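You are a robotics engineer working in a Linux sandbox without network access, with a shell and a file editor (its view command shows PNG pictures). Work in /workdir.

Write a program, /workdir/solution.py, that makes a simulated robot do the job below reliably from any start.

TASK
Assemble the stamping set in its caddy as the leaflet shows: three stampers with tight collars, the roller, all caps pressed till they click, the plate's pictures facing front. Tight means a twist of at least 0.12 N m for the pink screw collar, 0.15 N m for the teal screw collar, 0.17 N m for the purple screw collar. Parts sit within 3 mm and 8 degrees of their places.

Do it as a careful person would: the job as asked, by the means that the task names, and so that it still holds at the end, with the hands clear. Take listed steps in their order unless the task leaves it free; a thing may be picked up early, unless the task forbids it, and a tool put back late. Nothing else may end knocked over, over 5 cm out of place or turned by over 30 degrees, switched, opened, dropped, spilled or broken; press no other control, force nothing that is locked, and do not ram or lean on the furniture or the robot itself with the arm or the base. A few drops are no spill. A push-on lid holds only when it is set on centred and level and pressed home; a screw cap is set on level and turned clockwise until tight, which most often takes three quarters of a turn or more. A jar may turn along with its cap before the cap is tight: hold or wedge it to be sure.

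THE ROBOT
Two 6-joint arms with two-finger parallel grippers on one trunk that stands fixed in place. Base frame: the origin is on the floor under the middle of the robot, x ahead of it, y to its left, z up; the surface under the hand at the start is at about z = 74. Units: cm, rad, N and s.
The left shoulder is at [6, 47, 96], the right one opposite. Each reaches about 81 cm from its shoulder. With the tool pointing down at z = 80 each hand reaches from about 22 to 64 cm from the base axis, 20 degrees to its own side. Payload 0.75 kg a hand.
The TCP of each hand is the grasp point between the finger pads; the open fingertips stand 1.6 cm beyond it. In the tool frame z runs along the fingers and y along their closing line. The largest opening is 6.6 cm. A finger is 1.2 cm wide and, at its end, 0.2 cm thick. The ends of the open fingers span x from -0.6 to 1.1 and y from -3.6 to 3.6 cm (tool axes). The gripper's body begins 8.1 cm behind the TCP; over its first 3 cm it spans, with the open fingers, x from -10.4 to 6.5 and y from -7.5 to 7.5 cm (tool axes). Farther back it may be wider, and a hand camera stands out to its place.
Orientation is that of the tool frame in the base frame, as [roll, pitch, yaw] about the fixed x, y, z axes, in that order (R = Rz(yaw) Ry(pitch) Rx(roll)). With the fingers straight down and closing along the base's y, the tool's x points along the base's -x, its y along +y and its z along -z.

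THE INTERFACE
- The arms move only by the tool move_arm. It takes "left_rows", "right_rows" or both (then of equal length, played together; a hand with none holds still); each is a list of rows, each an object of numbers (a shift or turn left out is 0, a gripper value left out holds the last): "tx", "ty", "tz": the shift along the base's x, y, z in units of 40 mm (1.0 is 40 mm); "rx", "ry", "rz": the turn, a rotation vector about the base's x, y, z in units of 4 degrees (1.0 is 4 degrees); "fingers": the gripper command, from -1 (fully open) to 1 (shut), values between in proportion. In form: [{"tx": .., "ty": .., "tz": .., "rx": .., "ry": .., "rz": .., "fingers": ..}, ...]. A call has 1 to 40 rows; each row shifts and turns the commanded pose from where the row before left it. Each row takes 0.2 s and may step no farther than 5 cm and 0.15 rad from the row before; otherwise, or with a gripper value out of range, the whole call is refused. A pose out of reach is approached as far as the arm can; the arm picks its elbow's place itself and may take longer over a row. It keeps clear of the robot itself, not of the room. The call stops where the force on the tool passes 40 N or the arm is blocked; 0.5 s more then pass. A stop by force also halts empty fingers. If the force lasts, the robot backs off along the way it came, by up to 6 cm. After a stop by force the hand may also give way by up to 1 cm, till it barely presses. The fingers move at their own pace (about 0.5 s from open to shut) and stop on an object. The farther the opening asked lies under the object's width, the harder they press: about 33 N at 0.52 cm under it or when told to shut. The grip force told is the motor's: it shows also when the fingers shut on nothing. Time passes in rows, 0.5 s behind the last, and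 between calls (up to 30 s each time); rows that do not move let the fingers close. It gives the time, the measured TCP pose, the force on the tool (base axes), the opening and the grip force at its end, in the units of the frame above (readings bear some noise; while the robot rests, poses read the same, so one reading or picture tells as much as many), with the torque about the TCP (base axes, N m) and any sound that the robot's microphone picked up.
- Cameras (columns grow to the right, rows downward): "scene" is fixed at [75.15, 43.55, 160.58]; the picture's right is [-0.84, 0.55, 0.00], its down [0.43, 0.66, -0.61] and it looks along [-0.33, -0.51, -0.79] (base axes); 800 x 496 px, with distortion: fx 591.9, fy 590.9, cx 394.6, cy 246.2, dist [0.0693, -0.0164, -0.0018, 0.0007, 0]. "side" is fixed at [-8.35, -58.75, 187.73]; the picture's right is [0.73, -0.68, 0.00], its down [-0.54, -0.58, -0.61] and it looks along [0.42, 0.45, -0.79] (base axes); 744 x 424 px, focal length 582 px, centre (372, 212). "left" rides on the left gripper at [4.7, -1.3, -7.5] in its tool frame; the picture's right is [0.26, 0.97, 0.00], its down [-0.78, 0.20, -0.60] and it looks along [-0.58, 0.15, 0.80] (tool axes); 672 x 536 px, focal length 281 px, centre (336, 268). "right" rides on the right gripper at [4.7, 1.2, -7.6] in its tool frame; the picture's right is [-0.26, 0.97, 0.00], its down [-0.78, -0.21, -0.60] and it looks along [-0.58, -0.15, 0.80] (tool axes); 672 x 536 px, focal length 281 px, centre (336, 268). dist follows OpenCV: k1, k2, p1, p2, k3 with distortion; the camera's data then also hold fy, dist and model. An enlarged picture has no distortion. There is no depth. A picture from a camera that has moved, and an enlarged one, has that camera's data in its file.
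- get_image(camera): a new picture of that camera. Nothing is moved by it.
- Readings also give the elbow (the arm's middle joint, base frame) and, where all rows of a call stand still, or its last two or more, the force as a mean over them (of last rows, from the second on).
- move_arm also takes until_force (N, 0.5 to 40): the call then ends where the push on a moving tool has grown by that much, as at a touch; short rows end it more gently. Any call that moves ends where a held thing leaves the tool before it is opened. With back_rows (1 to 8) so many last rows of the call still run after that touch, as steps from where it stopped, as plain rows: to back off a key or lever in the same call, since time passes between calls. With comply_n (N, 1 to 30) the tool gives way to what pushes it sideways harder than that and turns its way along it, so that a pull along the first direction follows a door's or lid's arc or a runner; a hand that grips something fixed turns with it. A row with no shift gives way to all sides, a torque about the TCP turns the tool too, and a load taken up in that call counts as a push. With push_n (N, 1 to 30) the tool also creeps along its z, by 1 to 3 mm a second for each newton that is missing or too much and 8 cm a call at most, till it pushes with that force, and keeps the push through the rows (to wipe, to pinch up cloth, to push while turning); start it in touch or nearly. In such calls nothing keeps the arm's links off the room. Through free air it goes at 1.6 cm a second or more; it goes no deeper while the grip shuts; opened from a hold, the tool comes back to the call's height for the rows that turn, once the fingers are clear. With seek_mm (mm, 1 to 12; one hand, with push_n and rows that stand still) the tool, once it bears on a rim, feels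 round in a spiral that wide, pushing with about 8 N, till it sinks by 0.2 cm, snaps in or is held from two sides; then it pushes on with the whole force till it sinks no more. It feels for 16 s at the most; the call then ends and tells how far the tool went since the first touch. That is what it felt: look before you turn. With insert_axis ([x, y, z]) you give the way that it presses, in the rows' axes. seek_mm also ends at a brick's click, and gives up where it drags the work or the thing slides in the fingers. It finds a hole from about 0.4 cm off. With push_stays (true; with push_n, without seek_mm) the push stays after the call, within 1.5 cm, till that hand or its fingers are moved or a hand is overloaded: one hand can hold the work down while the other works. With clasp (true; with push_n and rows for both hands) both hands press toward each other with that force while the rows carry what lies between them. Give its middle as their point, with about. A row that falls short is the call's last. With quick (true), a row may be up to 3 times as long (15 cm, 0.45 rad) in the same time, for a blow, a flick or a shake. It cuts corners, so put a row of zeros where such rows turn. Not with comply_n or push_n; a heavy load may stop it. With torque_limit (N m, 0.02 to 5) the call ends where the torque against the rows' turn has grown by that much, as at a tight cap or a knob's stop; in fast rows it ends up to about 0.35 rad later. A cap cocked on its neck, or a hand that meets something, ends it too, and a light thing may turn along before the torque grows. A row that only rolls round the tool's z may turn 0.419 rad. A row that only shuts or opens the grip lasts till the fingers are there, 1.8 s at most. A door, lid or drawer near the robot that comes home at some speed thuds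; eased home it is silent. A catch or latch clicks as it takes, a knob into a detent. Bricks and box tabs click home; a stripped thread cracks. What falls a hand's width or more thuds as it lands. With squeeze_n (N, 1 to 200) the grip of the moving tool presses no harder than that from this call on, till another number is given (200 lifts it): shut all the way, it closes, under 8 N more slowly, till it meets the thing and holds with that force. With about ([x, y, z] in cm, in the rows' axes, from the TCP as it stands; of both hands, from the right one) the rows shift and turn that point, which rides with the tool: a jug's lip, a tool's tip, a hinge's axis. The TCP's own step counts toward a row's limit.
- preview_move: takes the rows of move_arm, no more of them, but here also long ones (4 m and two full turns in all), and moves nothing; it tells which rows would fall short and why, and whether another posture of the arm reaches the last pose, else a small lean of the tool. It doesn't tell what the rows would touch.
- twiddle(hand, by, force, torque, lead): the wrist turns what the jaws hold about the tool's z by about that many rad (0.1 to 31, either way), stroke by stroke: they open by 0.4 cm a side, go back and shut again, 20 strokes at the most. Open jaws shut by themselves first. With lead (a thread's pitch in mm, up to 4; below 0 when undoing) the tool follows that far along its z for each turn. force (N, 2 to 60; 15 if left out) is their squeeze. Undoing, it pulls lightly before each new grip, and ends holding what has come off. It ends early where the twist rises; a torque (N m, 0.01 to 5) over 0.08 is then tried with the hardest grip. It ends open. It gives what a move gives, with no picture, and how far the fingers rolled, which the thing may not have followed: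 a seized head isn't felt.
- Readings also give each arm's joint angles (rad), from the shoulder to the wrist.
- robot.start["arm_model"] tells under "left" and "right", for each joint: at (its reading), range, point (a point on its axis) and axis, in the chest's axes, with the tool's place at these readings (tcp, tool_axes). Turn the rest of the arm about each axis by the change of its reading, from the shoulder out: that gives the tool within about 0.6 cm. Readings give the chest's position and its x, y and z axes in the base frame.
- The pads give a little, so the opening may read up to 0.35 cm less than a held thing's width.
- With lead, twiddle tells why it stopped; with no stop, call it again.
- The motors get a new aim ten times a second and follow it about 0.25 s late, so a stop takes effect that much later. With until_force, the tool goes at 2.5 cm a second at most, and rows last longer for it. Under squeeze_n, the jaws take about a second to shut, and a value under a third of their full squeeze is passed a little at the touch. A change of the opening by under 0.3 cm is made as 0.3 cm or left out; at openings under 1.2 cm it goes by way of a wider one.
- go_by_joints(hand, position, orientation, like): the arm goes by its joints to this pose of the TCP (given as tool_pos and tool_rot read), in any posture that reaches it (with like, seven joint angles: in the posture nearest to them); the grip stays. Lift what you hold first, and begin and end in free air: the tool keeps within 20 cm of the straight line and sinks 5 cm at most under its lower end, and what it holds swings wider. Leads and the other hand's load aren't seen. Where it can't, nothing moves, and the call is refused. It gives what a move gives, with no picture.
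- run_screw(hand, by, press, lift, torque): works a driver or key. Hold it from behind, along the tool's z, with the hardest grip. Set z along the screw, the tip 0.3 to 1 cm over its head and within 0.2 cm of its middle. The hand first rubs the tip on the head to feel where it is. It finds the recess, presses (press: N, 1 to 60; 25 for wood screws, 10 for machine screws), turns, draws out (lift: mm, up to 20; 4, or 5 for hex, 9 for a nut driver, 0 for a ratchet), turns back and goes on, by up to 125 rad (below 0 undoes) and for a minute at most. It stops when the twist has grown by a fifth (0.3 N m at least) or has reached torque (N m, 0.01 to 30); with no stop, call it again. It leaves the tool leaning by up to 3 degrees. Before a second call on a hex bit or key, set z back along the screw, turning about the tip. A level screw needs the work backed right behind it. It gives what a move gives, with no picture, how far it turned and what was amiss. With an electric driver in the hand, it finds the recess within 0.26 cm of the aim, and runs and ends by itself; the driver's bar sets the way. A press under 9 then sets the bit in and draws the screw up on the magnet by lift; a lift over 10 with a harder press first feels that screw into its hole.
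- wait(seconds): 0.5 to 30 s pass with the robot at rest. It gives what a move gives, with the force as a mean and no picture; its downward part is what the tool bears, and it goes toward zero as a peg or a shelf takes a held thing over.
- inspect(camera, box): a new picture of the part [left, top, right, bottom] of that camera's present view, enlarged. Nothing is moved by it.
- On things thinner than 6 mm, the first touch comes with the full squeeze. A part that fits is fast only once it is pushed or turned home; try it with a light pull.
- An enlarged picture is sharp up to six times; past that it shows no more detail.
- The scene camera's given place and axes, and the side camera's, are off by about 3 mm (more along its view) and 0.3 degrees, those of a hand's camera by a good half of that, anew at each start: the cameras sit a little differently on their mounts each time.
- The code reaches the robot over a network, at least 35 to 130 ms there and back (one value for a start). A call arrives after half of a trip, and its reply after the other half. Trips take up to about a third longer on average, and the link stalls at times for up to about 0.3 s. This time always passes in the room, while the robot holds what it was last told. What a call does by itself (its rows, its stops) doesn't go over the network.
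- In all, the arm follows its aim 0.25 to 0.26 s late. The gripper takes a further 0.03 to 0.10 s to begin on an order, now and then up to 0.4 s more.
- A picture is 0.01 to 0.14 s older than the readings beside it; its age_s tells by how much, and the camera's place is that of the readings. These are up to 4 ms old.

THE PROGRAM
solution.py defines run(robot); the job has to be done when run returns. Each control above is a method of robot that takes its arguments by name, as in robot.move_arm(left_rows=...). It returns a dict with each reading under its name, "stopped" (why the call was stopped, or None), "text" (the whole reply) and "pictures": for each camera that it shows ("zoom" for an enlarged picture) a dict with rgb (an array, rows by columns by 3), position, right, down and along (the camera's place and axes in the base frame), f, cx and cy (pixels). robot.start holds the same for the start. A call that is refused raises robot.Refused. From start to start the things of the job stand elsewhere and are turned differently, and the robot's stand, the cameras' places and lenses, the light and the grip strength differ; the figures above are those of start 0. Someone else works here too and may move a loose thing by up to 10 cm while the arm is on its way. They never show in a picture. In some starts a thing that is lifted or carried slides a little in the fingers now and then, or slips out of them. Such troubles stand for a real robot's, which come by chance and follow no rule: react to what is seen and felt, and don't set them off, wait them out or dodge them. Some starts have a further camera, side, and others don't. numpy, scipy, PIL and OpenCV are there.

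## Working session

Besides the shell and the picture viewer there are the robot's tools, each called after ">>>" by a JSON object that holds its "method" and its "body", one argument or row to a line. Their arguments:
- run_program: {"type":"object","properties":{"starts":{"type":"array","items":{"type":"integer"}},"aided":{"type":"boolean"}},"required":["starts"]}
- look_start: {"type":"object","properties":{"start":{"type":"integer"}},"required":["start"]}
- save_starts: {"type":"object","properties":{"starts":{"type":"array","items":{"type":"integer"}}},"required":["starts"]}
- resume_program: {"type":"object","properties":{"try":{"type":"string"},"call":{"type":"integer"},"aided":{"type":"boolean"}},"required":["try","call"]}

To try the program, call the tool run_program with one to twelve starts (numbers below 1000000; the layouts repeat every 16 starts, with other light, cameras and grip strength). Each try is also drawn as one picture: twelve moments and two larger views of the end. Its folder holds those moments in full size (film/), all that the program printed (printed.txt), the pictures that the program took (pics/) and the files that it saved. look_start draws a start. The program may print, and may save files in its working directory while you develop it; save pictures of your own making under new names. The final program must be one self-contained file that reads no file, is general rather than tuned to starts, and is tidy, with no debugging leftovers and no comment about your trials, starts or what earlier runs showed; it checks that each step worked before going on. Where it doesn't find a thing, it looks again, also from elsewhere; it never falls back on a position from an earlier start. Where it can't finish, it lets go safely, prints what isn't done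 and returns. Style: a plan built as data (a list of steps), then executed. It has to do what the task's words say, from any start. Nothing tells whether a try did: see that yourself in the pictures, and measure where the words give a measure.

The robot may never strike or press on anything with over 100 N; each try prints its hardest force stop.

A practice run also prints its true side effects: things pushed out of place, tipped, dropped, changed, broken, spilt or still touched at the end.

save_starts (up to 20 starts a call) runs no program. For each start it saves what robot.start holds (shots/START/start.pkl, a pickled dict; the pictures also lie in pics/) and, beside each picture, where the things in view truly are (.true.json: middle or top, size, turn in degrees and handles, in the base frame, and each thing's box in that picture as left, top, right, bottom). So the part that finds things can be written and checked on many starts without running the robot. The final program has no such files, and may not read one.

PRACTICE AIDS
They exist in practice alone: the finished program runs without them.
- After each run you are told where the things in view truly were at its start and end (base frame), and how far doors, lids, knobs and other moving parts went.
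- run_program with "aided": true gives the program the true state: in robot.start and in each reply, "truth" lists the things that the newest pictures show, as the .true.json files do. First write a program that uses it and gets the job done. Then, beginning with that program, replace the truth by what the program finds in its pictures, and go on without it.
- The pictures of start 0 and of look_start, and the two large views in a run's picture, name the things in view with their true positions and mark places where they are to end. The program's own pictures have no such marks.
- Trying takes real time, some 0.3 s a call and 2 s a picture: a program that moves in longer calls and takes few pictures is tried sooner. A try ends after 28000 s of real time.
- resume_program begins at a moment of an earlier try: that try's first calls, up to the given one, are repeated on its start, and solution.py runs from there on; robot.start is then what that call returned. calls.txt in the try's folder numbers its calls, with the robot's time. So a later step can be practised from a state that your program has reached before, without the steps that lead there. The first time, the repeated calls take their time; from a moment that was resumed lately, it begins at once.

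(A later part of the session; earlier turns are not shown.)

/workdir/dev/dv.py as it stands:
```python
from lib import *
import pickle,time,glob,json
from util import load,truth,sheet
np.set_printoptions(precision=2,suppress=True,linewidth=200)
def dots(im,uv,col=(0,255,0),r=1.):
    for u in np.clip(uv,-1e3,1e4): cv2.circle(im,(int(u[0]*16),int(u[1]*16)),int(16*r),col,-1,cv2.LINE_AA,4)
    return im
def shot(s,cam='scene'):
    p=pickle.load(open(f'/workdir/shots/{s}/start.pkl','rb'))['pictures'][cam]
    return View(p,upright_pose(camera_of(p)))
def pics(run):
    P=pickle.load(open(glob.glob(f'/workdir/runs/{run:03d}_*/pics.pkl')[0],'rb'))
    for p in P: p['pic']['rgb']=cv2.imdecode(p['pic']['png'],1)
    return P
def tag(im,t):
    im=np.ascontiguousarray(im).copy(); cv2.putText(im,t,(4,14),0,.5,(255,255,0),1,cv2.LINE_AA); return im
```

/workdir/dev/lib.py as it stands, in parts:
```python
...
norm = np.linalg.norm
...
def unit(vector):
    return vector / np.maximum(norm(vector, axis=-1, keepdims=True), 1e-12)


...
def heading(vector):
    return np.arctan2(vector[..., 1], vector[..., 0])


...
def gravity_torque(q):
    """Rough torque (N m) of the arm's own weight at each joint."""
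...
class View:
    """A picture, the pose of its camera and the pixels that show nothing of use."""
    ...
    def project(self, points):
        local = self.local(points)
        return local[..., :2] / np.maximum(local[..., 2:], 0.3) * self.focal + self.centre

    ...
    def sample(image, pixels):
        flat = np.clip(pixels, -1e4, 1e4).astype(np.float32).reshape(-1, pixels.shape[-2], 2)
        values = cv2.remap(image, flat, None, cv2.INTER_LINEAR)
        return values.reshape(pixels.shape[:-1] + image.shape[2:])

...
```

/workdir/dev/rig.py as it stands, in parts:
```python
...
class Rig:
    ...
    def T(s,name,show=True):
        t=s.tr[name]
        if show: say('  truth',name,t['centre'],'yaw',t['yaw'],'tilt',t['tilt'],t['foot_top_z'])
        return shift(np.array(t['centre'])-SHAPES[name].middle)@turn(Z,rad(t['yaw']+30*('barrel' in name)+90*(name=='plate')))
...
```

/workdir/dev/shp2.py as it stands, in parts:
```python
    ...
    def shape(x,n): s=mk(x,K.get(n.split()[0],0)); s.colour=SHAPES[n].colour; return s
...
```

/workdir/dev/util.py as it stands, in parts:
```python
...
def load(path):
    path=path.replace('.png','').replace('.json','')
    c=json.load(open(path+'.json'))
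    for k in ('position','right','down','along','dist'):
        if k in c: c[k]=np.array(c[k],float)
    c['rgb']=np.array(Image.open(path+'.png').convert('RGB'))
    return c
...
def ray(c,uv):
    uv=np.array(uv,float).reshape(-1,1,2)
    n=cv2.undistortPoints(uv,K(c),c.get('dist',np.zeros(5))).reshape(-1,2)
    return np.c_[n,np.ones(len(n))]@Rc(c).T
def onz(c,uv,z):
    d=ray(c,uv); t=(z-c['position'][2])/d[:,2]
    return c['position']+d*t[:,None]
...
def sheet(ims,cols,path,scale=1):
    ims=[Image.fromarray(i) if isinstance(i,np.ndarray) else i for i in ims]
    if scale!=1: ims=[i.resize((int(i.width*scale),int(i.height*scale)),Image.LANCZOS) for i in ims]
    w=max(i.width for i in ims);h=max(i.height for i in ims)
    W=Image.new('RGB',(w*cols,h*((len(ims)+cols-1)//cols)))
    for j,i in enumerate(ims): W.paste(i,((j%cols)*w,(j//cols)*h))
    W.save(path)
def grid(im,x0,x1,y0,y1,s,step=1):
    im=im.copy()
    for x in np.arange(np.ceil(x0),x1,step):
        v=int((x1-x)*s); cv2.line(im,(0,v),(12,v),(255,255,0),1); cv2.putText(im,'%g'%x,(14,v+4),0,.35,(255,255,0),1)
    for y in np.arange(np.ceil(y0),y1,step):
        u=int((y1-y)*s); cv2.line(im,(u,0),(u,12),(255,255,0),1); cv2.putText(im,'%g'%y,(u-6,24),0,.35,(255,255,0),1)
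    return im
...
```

```bash
cd /workdir/dev; cat > an8.py <<'EOF'
from dv import *
D=[]
for f in sorted(glob.glob('../runs/020_*/fr.pkl')):
    fr=pickle.load(open(f,'rb'))
    for h in('left','right'):
        F=[r for r in fr if r[0]==h]; out=[]
        for k in range(0,len(F),3):
            a,b,c=F[k:k+3]; lb,lc=b[4]-b[3],c[4]-c[3]; q=(b[4]+c[4])/2
            D.append((f[-14:-7]+h,q,(lb+lc)/2,(lb-lc)/2*c[2],gravity_torque(q),(a[4]-a[3])-lc))
G=np.array([d[4] for d in D]); C=np.array([d[2] for d in D])*1e3; B=np.array([d[3] for d in D])*1e3; E=np.array([d[5] for d in D])*1e3
np.set_printoptions(precision=1)
for d,g,c,b in list(zip(D,G,C,B))[:20]: print(d[0],g,'c',c,'b',b)
np.set_printoptions(precision=2)
names=sorted({d[0] for d in D}); I=np.array([[d[0]==n for n in names] for d in D],float)
print('repeat sd',E.std(0))
for j in range(6):
    for lab,y,x in(('centre',C[:,j],G[:,j]),('band',B[:,j],abs(G[:,j]))):
        A=np.c_[np.ones(len(y)),x]; p=np.linalg.lstsq(A,y,rcond=1e-3)[0]; r=y-A@p; A2=np.c_[I,I*x[:,None]] if j in(1,2) else np.c_[I,x]; p2=np.linalg.lstsq(A2,y,rcond=1e-3)[0]
        print(j+1,lab,p,'sd %.1f'%r.std(),'per arm %.1f'%((y-A2@p2).std()*np.sqrt(len(y)/(len(y)-A2.shape[1]))),'means',(I.T@y/I.sum(0)).round(1))
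EOF
python an8.py
```

```text
start21left [ 0.   8.1  4.2 -0.   0.3  0. ] c [ 0.2 17.2 16.9  1.9 -9.4 -2.4] b [ 0.4  7.4 15.5  0.1  5.2  2. ]
start21left [0.  7.7 4.1 0.  0.1 0. ] c [ 2.7 16.  10.1  1.8  0.   5. ] b [ 2.6 13.8  7.5  1.6  4.5  0.9]
start21left [0.  8.9 4.3 0.2 0.3 0. ] c [ 2.5 20.1  7.9  1.7  3.1  1.5] b [-3.1 14.7  8.4  4.5  3.8  6.5]
start21left [0.  5.6 4.4 0.  0.2 0. ] c [ 2.6 14.3 10.3 -4.2 -0.4  4.1] b [ 4.5 10.7  6.1  3.2  5.1  1.2]
start21left [0.  5.  4.2 0.  0.  0. ] c [ 2.9 13.5  9.5  1.9  0.5  4.1] b [-0.5 10.   4.8  3.8  6.7  4.1]
start21right [0.  7.4 4.2 0.1 0.3 0. ] c [ 3.9 10.8 12.7 -3.9  2.8  6.9] b [ 0.9 12.4  6.7  3.3  8.4  0.7]
start21right [ 0.   7.1  4.  -0.   0.1  0. ] c [ 0.4 13.2 12.8 -1.6 -4.7 -3. ] b [ 1.8 10.3  5.7  3.9  4.9  4.2]
start21right [-0.   8.3  4.2 -0.2  0.3  0. ] c [-1.2 19.   6.4 -2.3  6.2  1.1] b [-2.2 10.9  3.6  5.4  7.   4.9]
start21right [ 0.   5.1  4.4 -0.   0.2  0. ] c [ 2.5 14.4  7.4 -3.8  2.4  4. ] b [ 2.4 10.2  9.8  2.5  1.8  5.2]
start21right [ 0.   4.4  4.2 -0.   0.   0. ] c [-4.3 11.4  6.5  3.  -1.  -5.1] b [3.  9.4 8.5 2.7 5.6 4.6]
start25left [ 0.   9.4  4.4 -0.   0.3 -0. ] c [ 0.1 19.1 14.5 -0.4 -2.2  1.2] b [-2.7 16.6  2.5 -0.3 -1.3  0.4]
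start25left [0.  9.2 4.3 0.  0.1 0. ] c [ 1.1 20.3  7.  -1.   1.1  0. ] b [ 0.5 12.4  1.6  3.  -1.9 -0.1]
start25left [ 0.  10.4  4.6  0.2  0.4  0. ] c [ 1.3 21.  14.8  1.2  0.1  2.7] b [-2.3 18.2 11.4  1.3  8.3  3.8]
start25left [0.  7.2 4.4 0.  0.2 0. ] c [ 0.5 14.2 14.7  1.5 -1.3  0.1] b [ 1.6 13.4  7.2  3.9  6.1  2.1]
start25left [0.  6.6 4.2 0.  0.  0. ] c [-2.  13.8 10.8 -0.1 -3.8 -0.5] b [ 0.1 13.4  5.4  0.2  4.3  2.6]
start25right [0.  7.5 4.1 0.1 0.3 0. ] c [ 2.3 20.9  4.3 -1.8  2.7  2.4] b [-0.3 13.  10.   3.8  5.2  1.6]
start25right [0.  7.2 4.  0.  0.1 0. ] c [ 1.4 15.6  7.9 -0.   2.6 -0.6] b [-0.6 11.3  7.3  1.6  3.3  0.6]
start25right [ 0.   8.4  4.2 -0.2  0.3  0. ] c [ 0.6 23.6 -1.9 -3.3  7.   3.7] b [-1.3 10.3  9.4  2.   9.3  2.6]
start25right [0.  5.4 4.4 0.  0.2 0. ] c [-1.2 13.2  8.5  2.4 -0.2 -1.1] b [ 3.2  8.6  5.2 -0.5  6.2  6.8]
start25right [ 0.   4.7  4.2  0.  -0.   0. ] c [-1.8 13.9  4.6  0.7  3.  -1.8] b [1.2 9.6 8.3 2.  4.7 4.2]
repeat sd [2.22 3.63 5.36 3.5  5.21 3.81]
1 centre [0.63 0.  ] sd 1.7 per arm 1.8 means [ 2.2  0.3  0.2  0.3  0.8  0.3  1.2 -0.3]
1 band [0.56 0.  ] sd 2.0 per arm 2.1 means [ 0.8  1.2 -0.6  0.4  0.5  1.7 -0.4  0.9]
2 centre [3.47 1.84] sd 2.1 per arm 1.9 means [16.2 13.8 17.7 17.4 16.5 17.2 18.8 16.1]
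2 band [4.54 1.06] sd 1.8 per arm 1.8 means [11.3 10.6 14.8 10.6 12.2 12.6 13.6 11.9]
3 centre [-38.36  11.01] sd 3.7 per arm 3.5 means [10.9  9.2 12.4  4.7  7.8  4.9 10.5  6.8]
3 band [4.9  0.73] sd 2.7 per arm 2.8 means [8.5 6.9 5.6 8.  9.9 7.9 8.4 8.8]
4 centre [-0.65 13.37] sd 2.4 per arm 2.6 means [ 0.6 -1.7  0.2 -0.4 -0.3  0.7 -0.8 -1.9]
4 band [2.5  2.15] sd 1.6 per arm 1.6 means [2.6 3.5 1.6 1.8 2.5 2.8 3.1 3.1]
5 centre [-1.22 10.52] sd 3.5 per arm 3.5 means [-1.2  1.2 -1.2  3.   1.9  3.1 -0.8  1.1]
5 band [4.08 1.14] sd 2.4 per arm 2.5 means [5.  5.6 3.1 5.7 4.8 3.5 3.6 3.2]
6 centre [1.28 0.  ] sd 2.6 per arm 2.9 means [2.5 0.8 0.7 0.5 1.1 1.4 2.3 1. ]
6 band [2.78 0.  ] sd 2.0 per arm 1.9 means [3.  3.9 1.8 3.2 1.4 4.5 1.7 2.8]
```

```bash
cd /workdir/dev; cat >> dv.py <<'EOF'
def rpics(d):
    P=pickle.load(open(f'/workdir/runs/{d}/pics.pkl','rb'))
    for p in P: p['pic']['rgb']=cv2.imdecode(p['pic']['png'],1)
    return P
EOF
python -c "
from dv import *
ims=[]
for s in (21,25,26,31):
    P=rpics(f'020_start{s}'); print(s,[(p['tag'],p['pic']['rgb'].shape[:2],round(p['pic']['f'])) for p in P if 'tile' in p['tag']][:3],len(P))
    a=[p for p in P if p['tag']=='scene'][0]; b=[p for p in P if p['tag']=='scene tile'][2]; w=[p for p in P if p['tag']=='wide']
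    ims+=[cv2.resize(p['pic']['rgb'],None,fx=k,fy=k,interpolation=cv2.INTER_AREA) for p in (a,b,w[0],w[1]) for k in [min(500/p['pic']['rgb'].shape[1],340/p['pic']['rgb'].shape[0])]]
sheet(ims,4,'../tmp/a.png')"
```

```text
21 [('scene tile', (499, 800), 2326), ('scene tile', (499, 800), 1735), ('scene tile', (499, 800), 1406)] 34
25 [('scene tile', (499, 800), 1561), ('scene tile', (499, 800), 1388), ('scene tile', (499, 800), 1233)] 33
26 [('scene tile', (499, 800), 1987), ('scene tile', (499, 800), 1517), ('scene tile', (499, 800), 1191)] 34
31 [('scene tile', (499, 800), 1108), ('scene tile', (499, 800), 1346), ('scene tile', (499, 800), 1623)] 33
```

View /workdir/tmp/a.png

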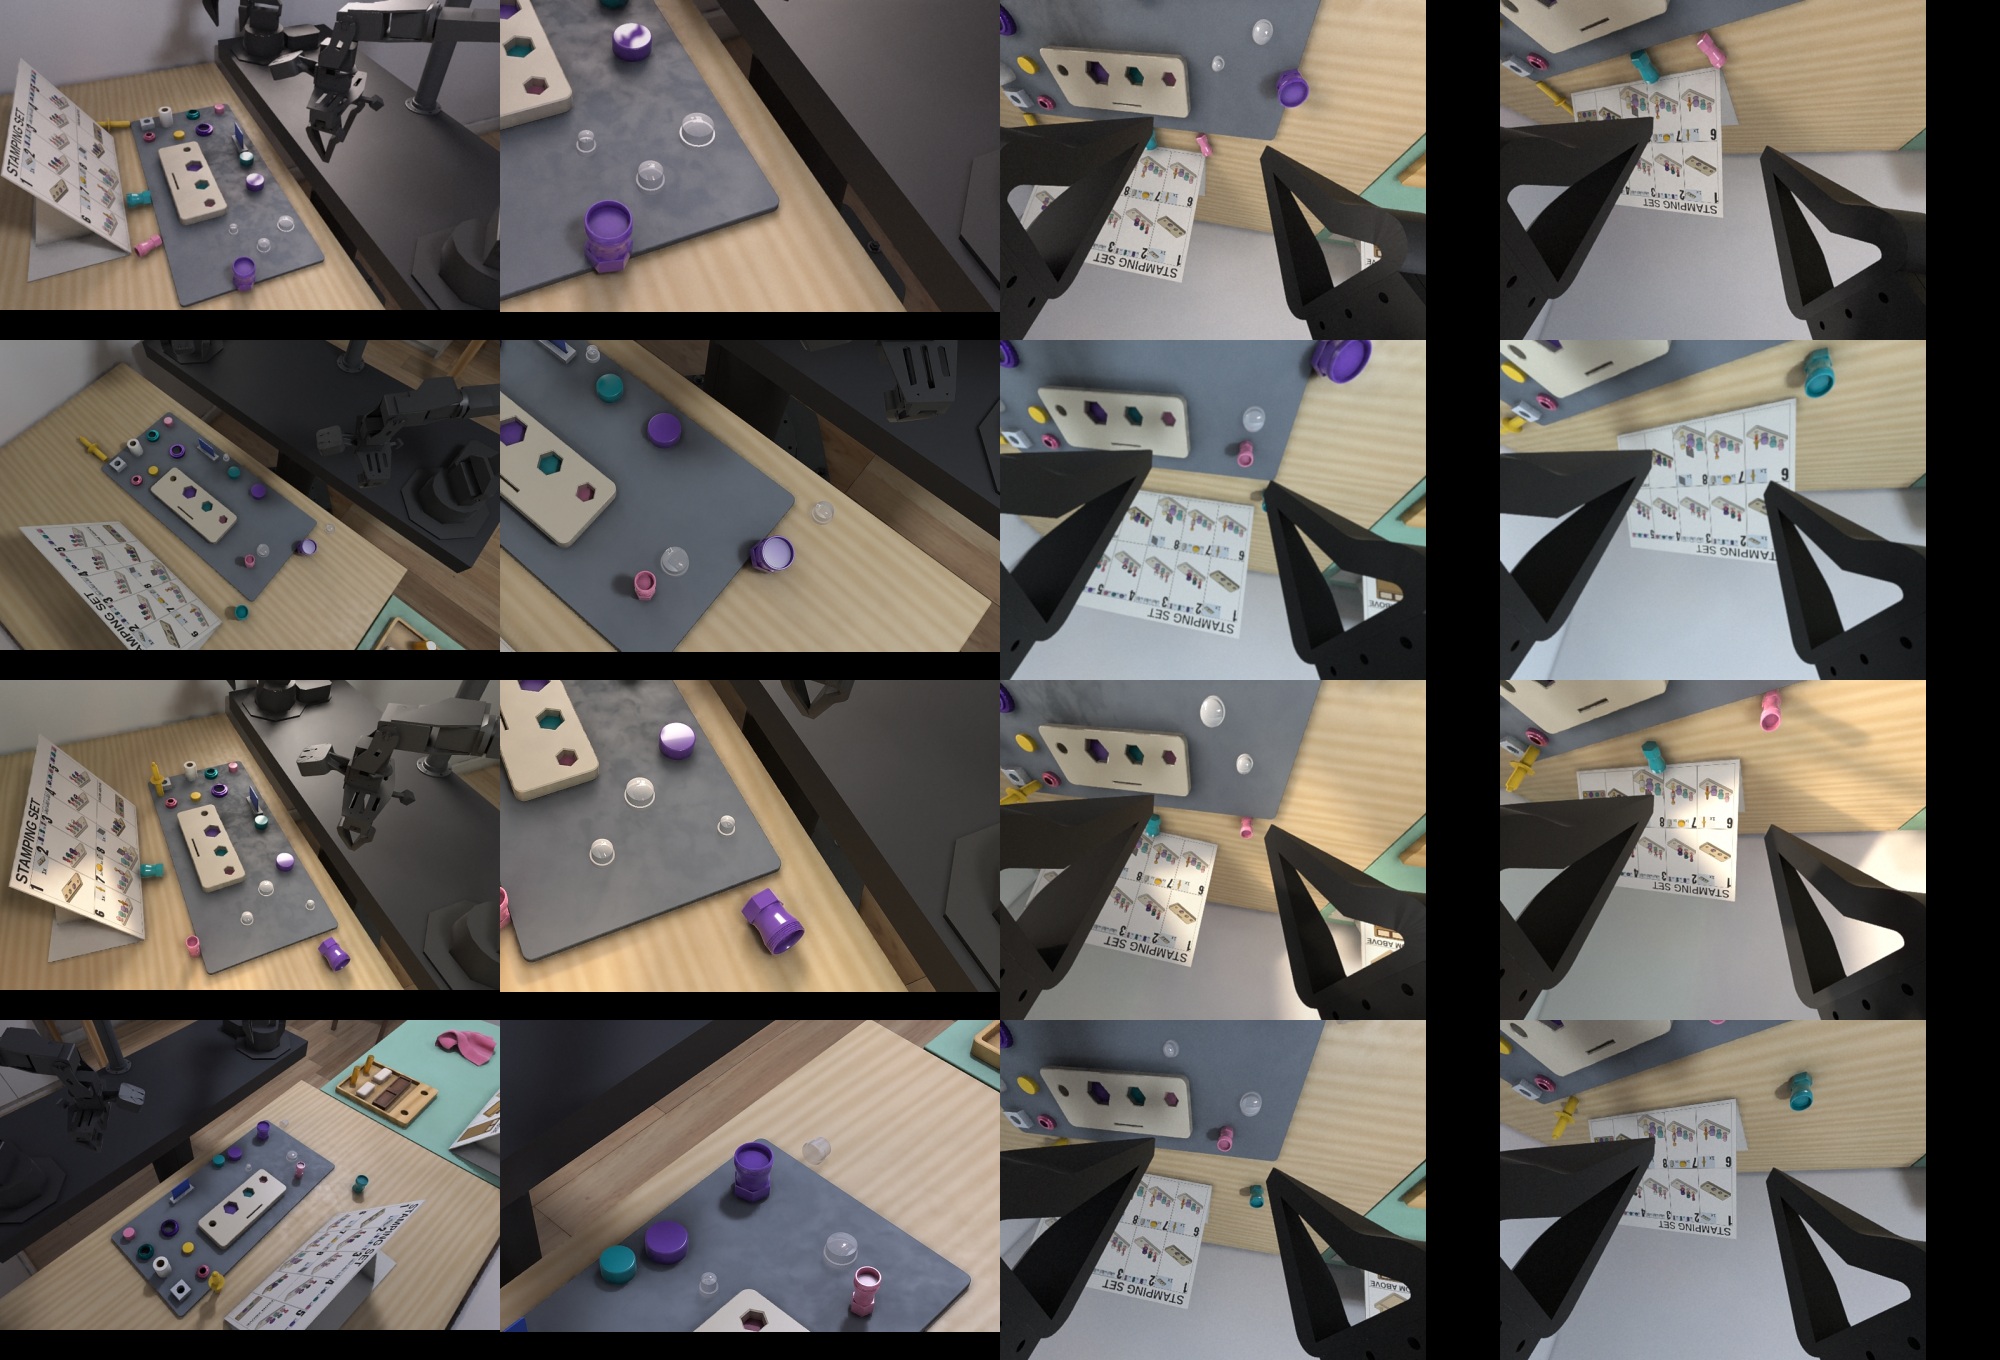

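```bash
cd /workdir/dev; cat > an9.py <<'EOF'
from dv import *
from util import onz,ray
for s,bl,br,tl,tr in((26,(230,413),(219,179),(13,331),(64,86)),(25,(354,450),(206,290),None,(32,299)),(21,(208,406),(181,184),(0,283),(32,93))):
    p=[p for p in rpics(f'020_start{s}') if p['tag']=='scene'][0]; c=p['pic']; c={k:np.array(v) if isinstance(v,list) else v for k,v in c.items()}
    L,R=onz(c,[bl,br],74); d=unit(L-R); n=np.cross(d,Z); print(s,'caddy',p['caddy'][:2,3],'foot',(L+R)/2,'w',norm(L-R),'yaw',np.degrees(heading(n)))
    for b,t in((L,tl),(R,tr)):
        if t:
            r=ray(c,[t])[0]; P=c['position']+r*((b-c['position'])@d)/(r@d); print('   top back %.1f up %.1f'%((P-b)@n,P[2]-74))
EOF
python an9.py
```

```text
26 caddy [43.5 -2. ] foot [60.22 -7.15 74.  ] w 48.34390707042083 yaw -8.158625827783013
   top back 15.9 up 25.1
   top back 18.1 up 22.3
25 caddy [48.5 -7. ] foot [65.69  1.69 74.  ] w 40.0343009760807 yaw -3.691677329941506
   top back 16.9 up 27.9
21 caddy [43.5 -2. ] foot [ 59.1  -12.57  74.  ] w 53.39932332920213 yaw -3.0615143571434222
   top back 15.2 up 25.6
   top back 18.4 up 20.9
```

```bash
cd /workdir/dev; python -c "
from dv import *
from util import ortho,grid
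ims=[]
for s in (21,25,26,31):
    P=rpics(f'020_start{s}'); cad=P[0]['caddy'][:3,3]; col=[]
    for p in [p for p in P if p['tag']=='side'][:1]+[p for p in P if p['tag']=='wide' and p['tool'][1,3]>0][1:2]+[p for p in P if p['tag']=='wide' and p['tool'][1,3]<-15][1:2]:
        v=View(p['pic'],p['pose']); xs,ys=np.meshgrid(cad[0]+32-np.arange(150)/5,cad[1]+45-np.arange(450)/5,indexing='ij')
        im=v.sample(v.rgb,v.project(np.dstack([xs,ys,xs*0+74]))); col.append(grid(im,cad[0]+2,cad[0]+32,cad[1]-45,cad[1]+45,5,5))
    ims.append(np.vstack(col))
sheet(ims,4,'../tmp/a.png')"
```

```text
(no output)
```

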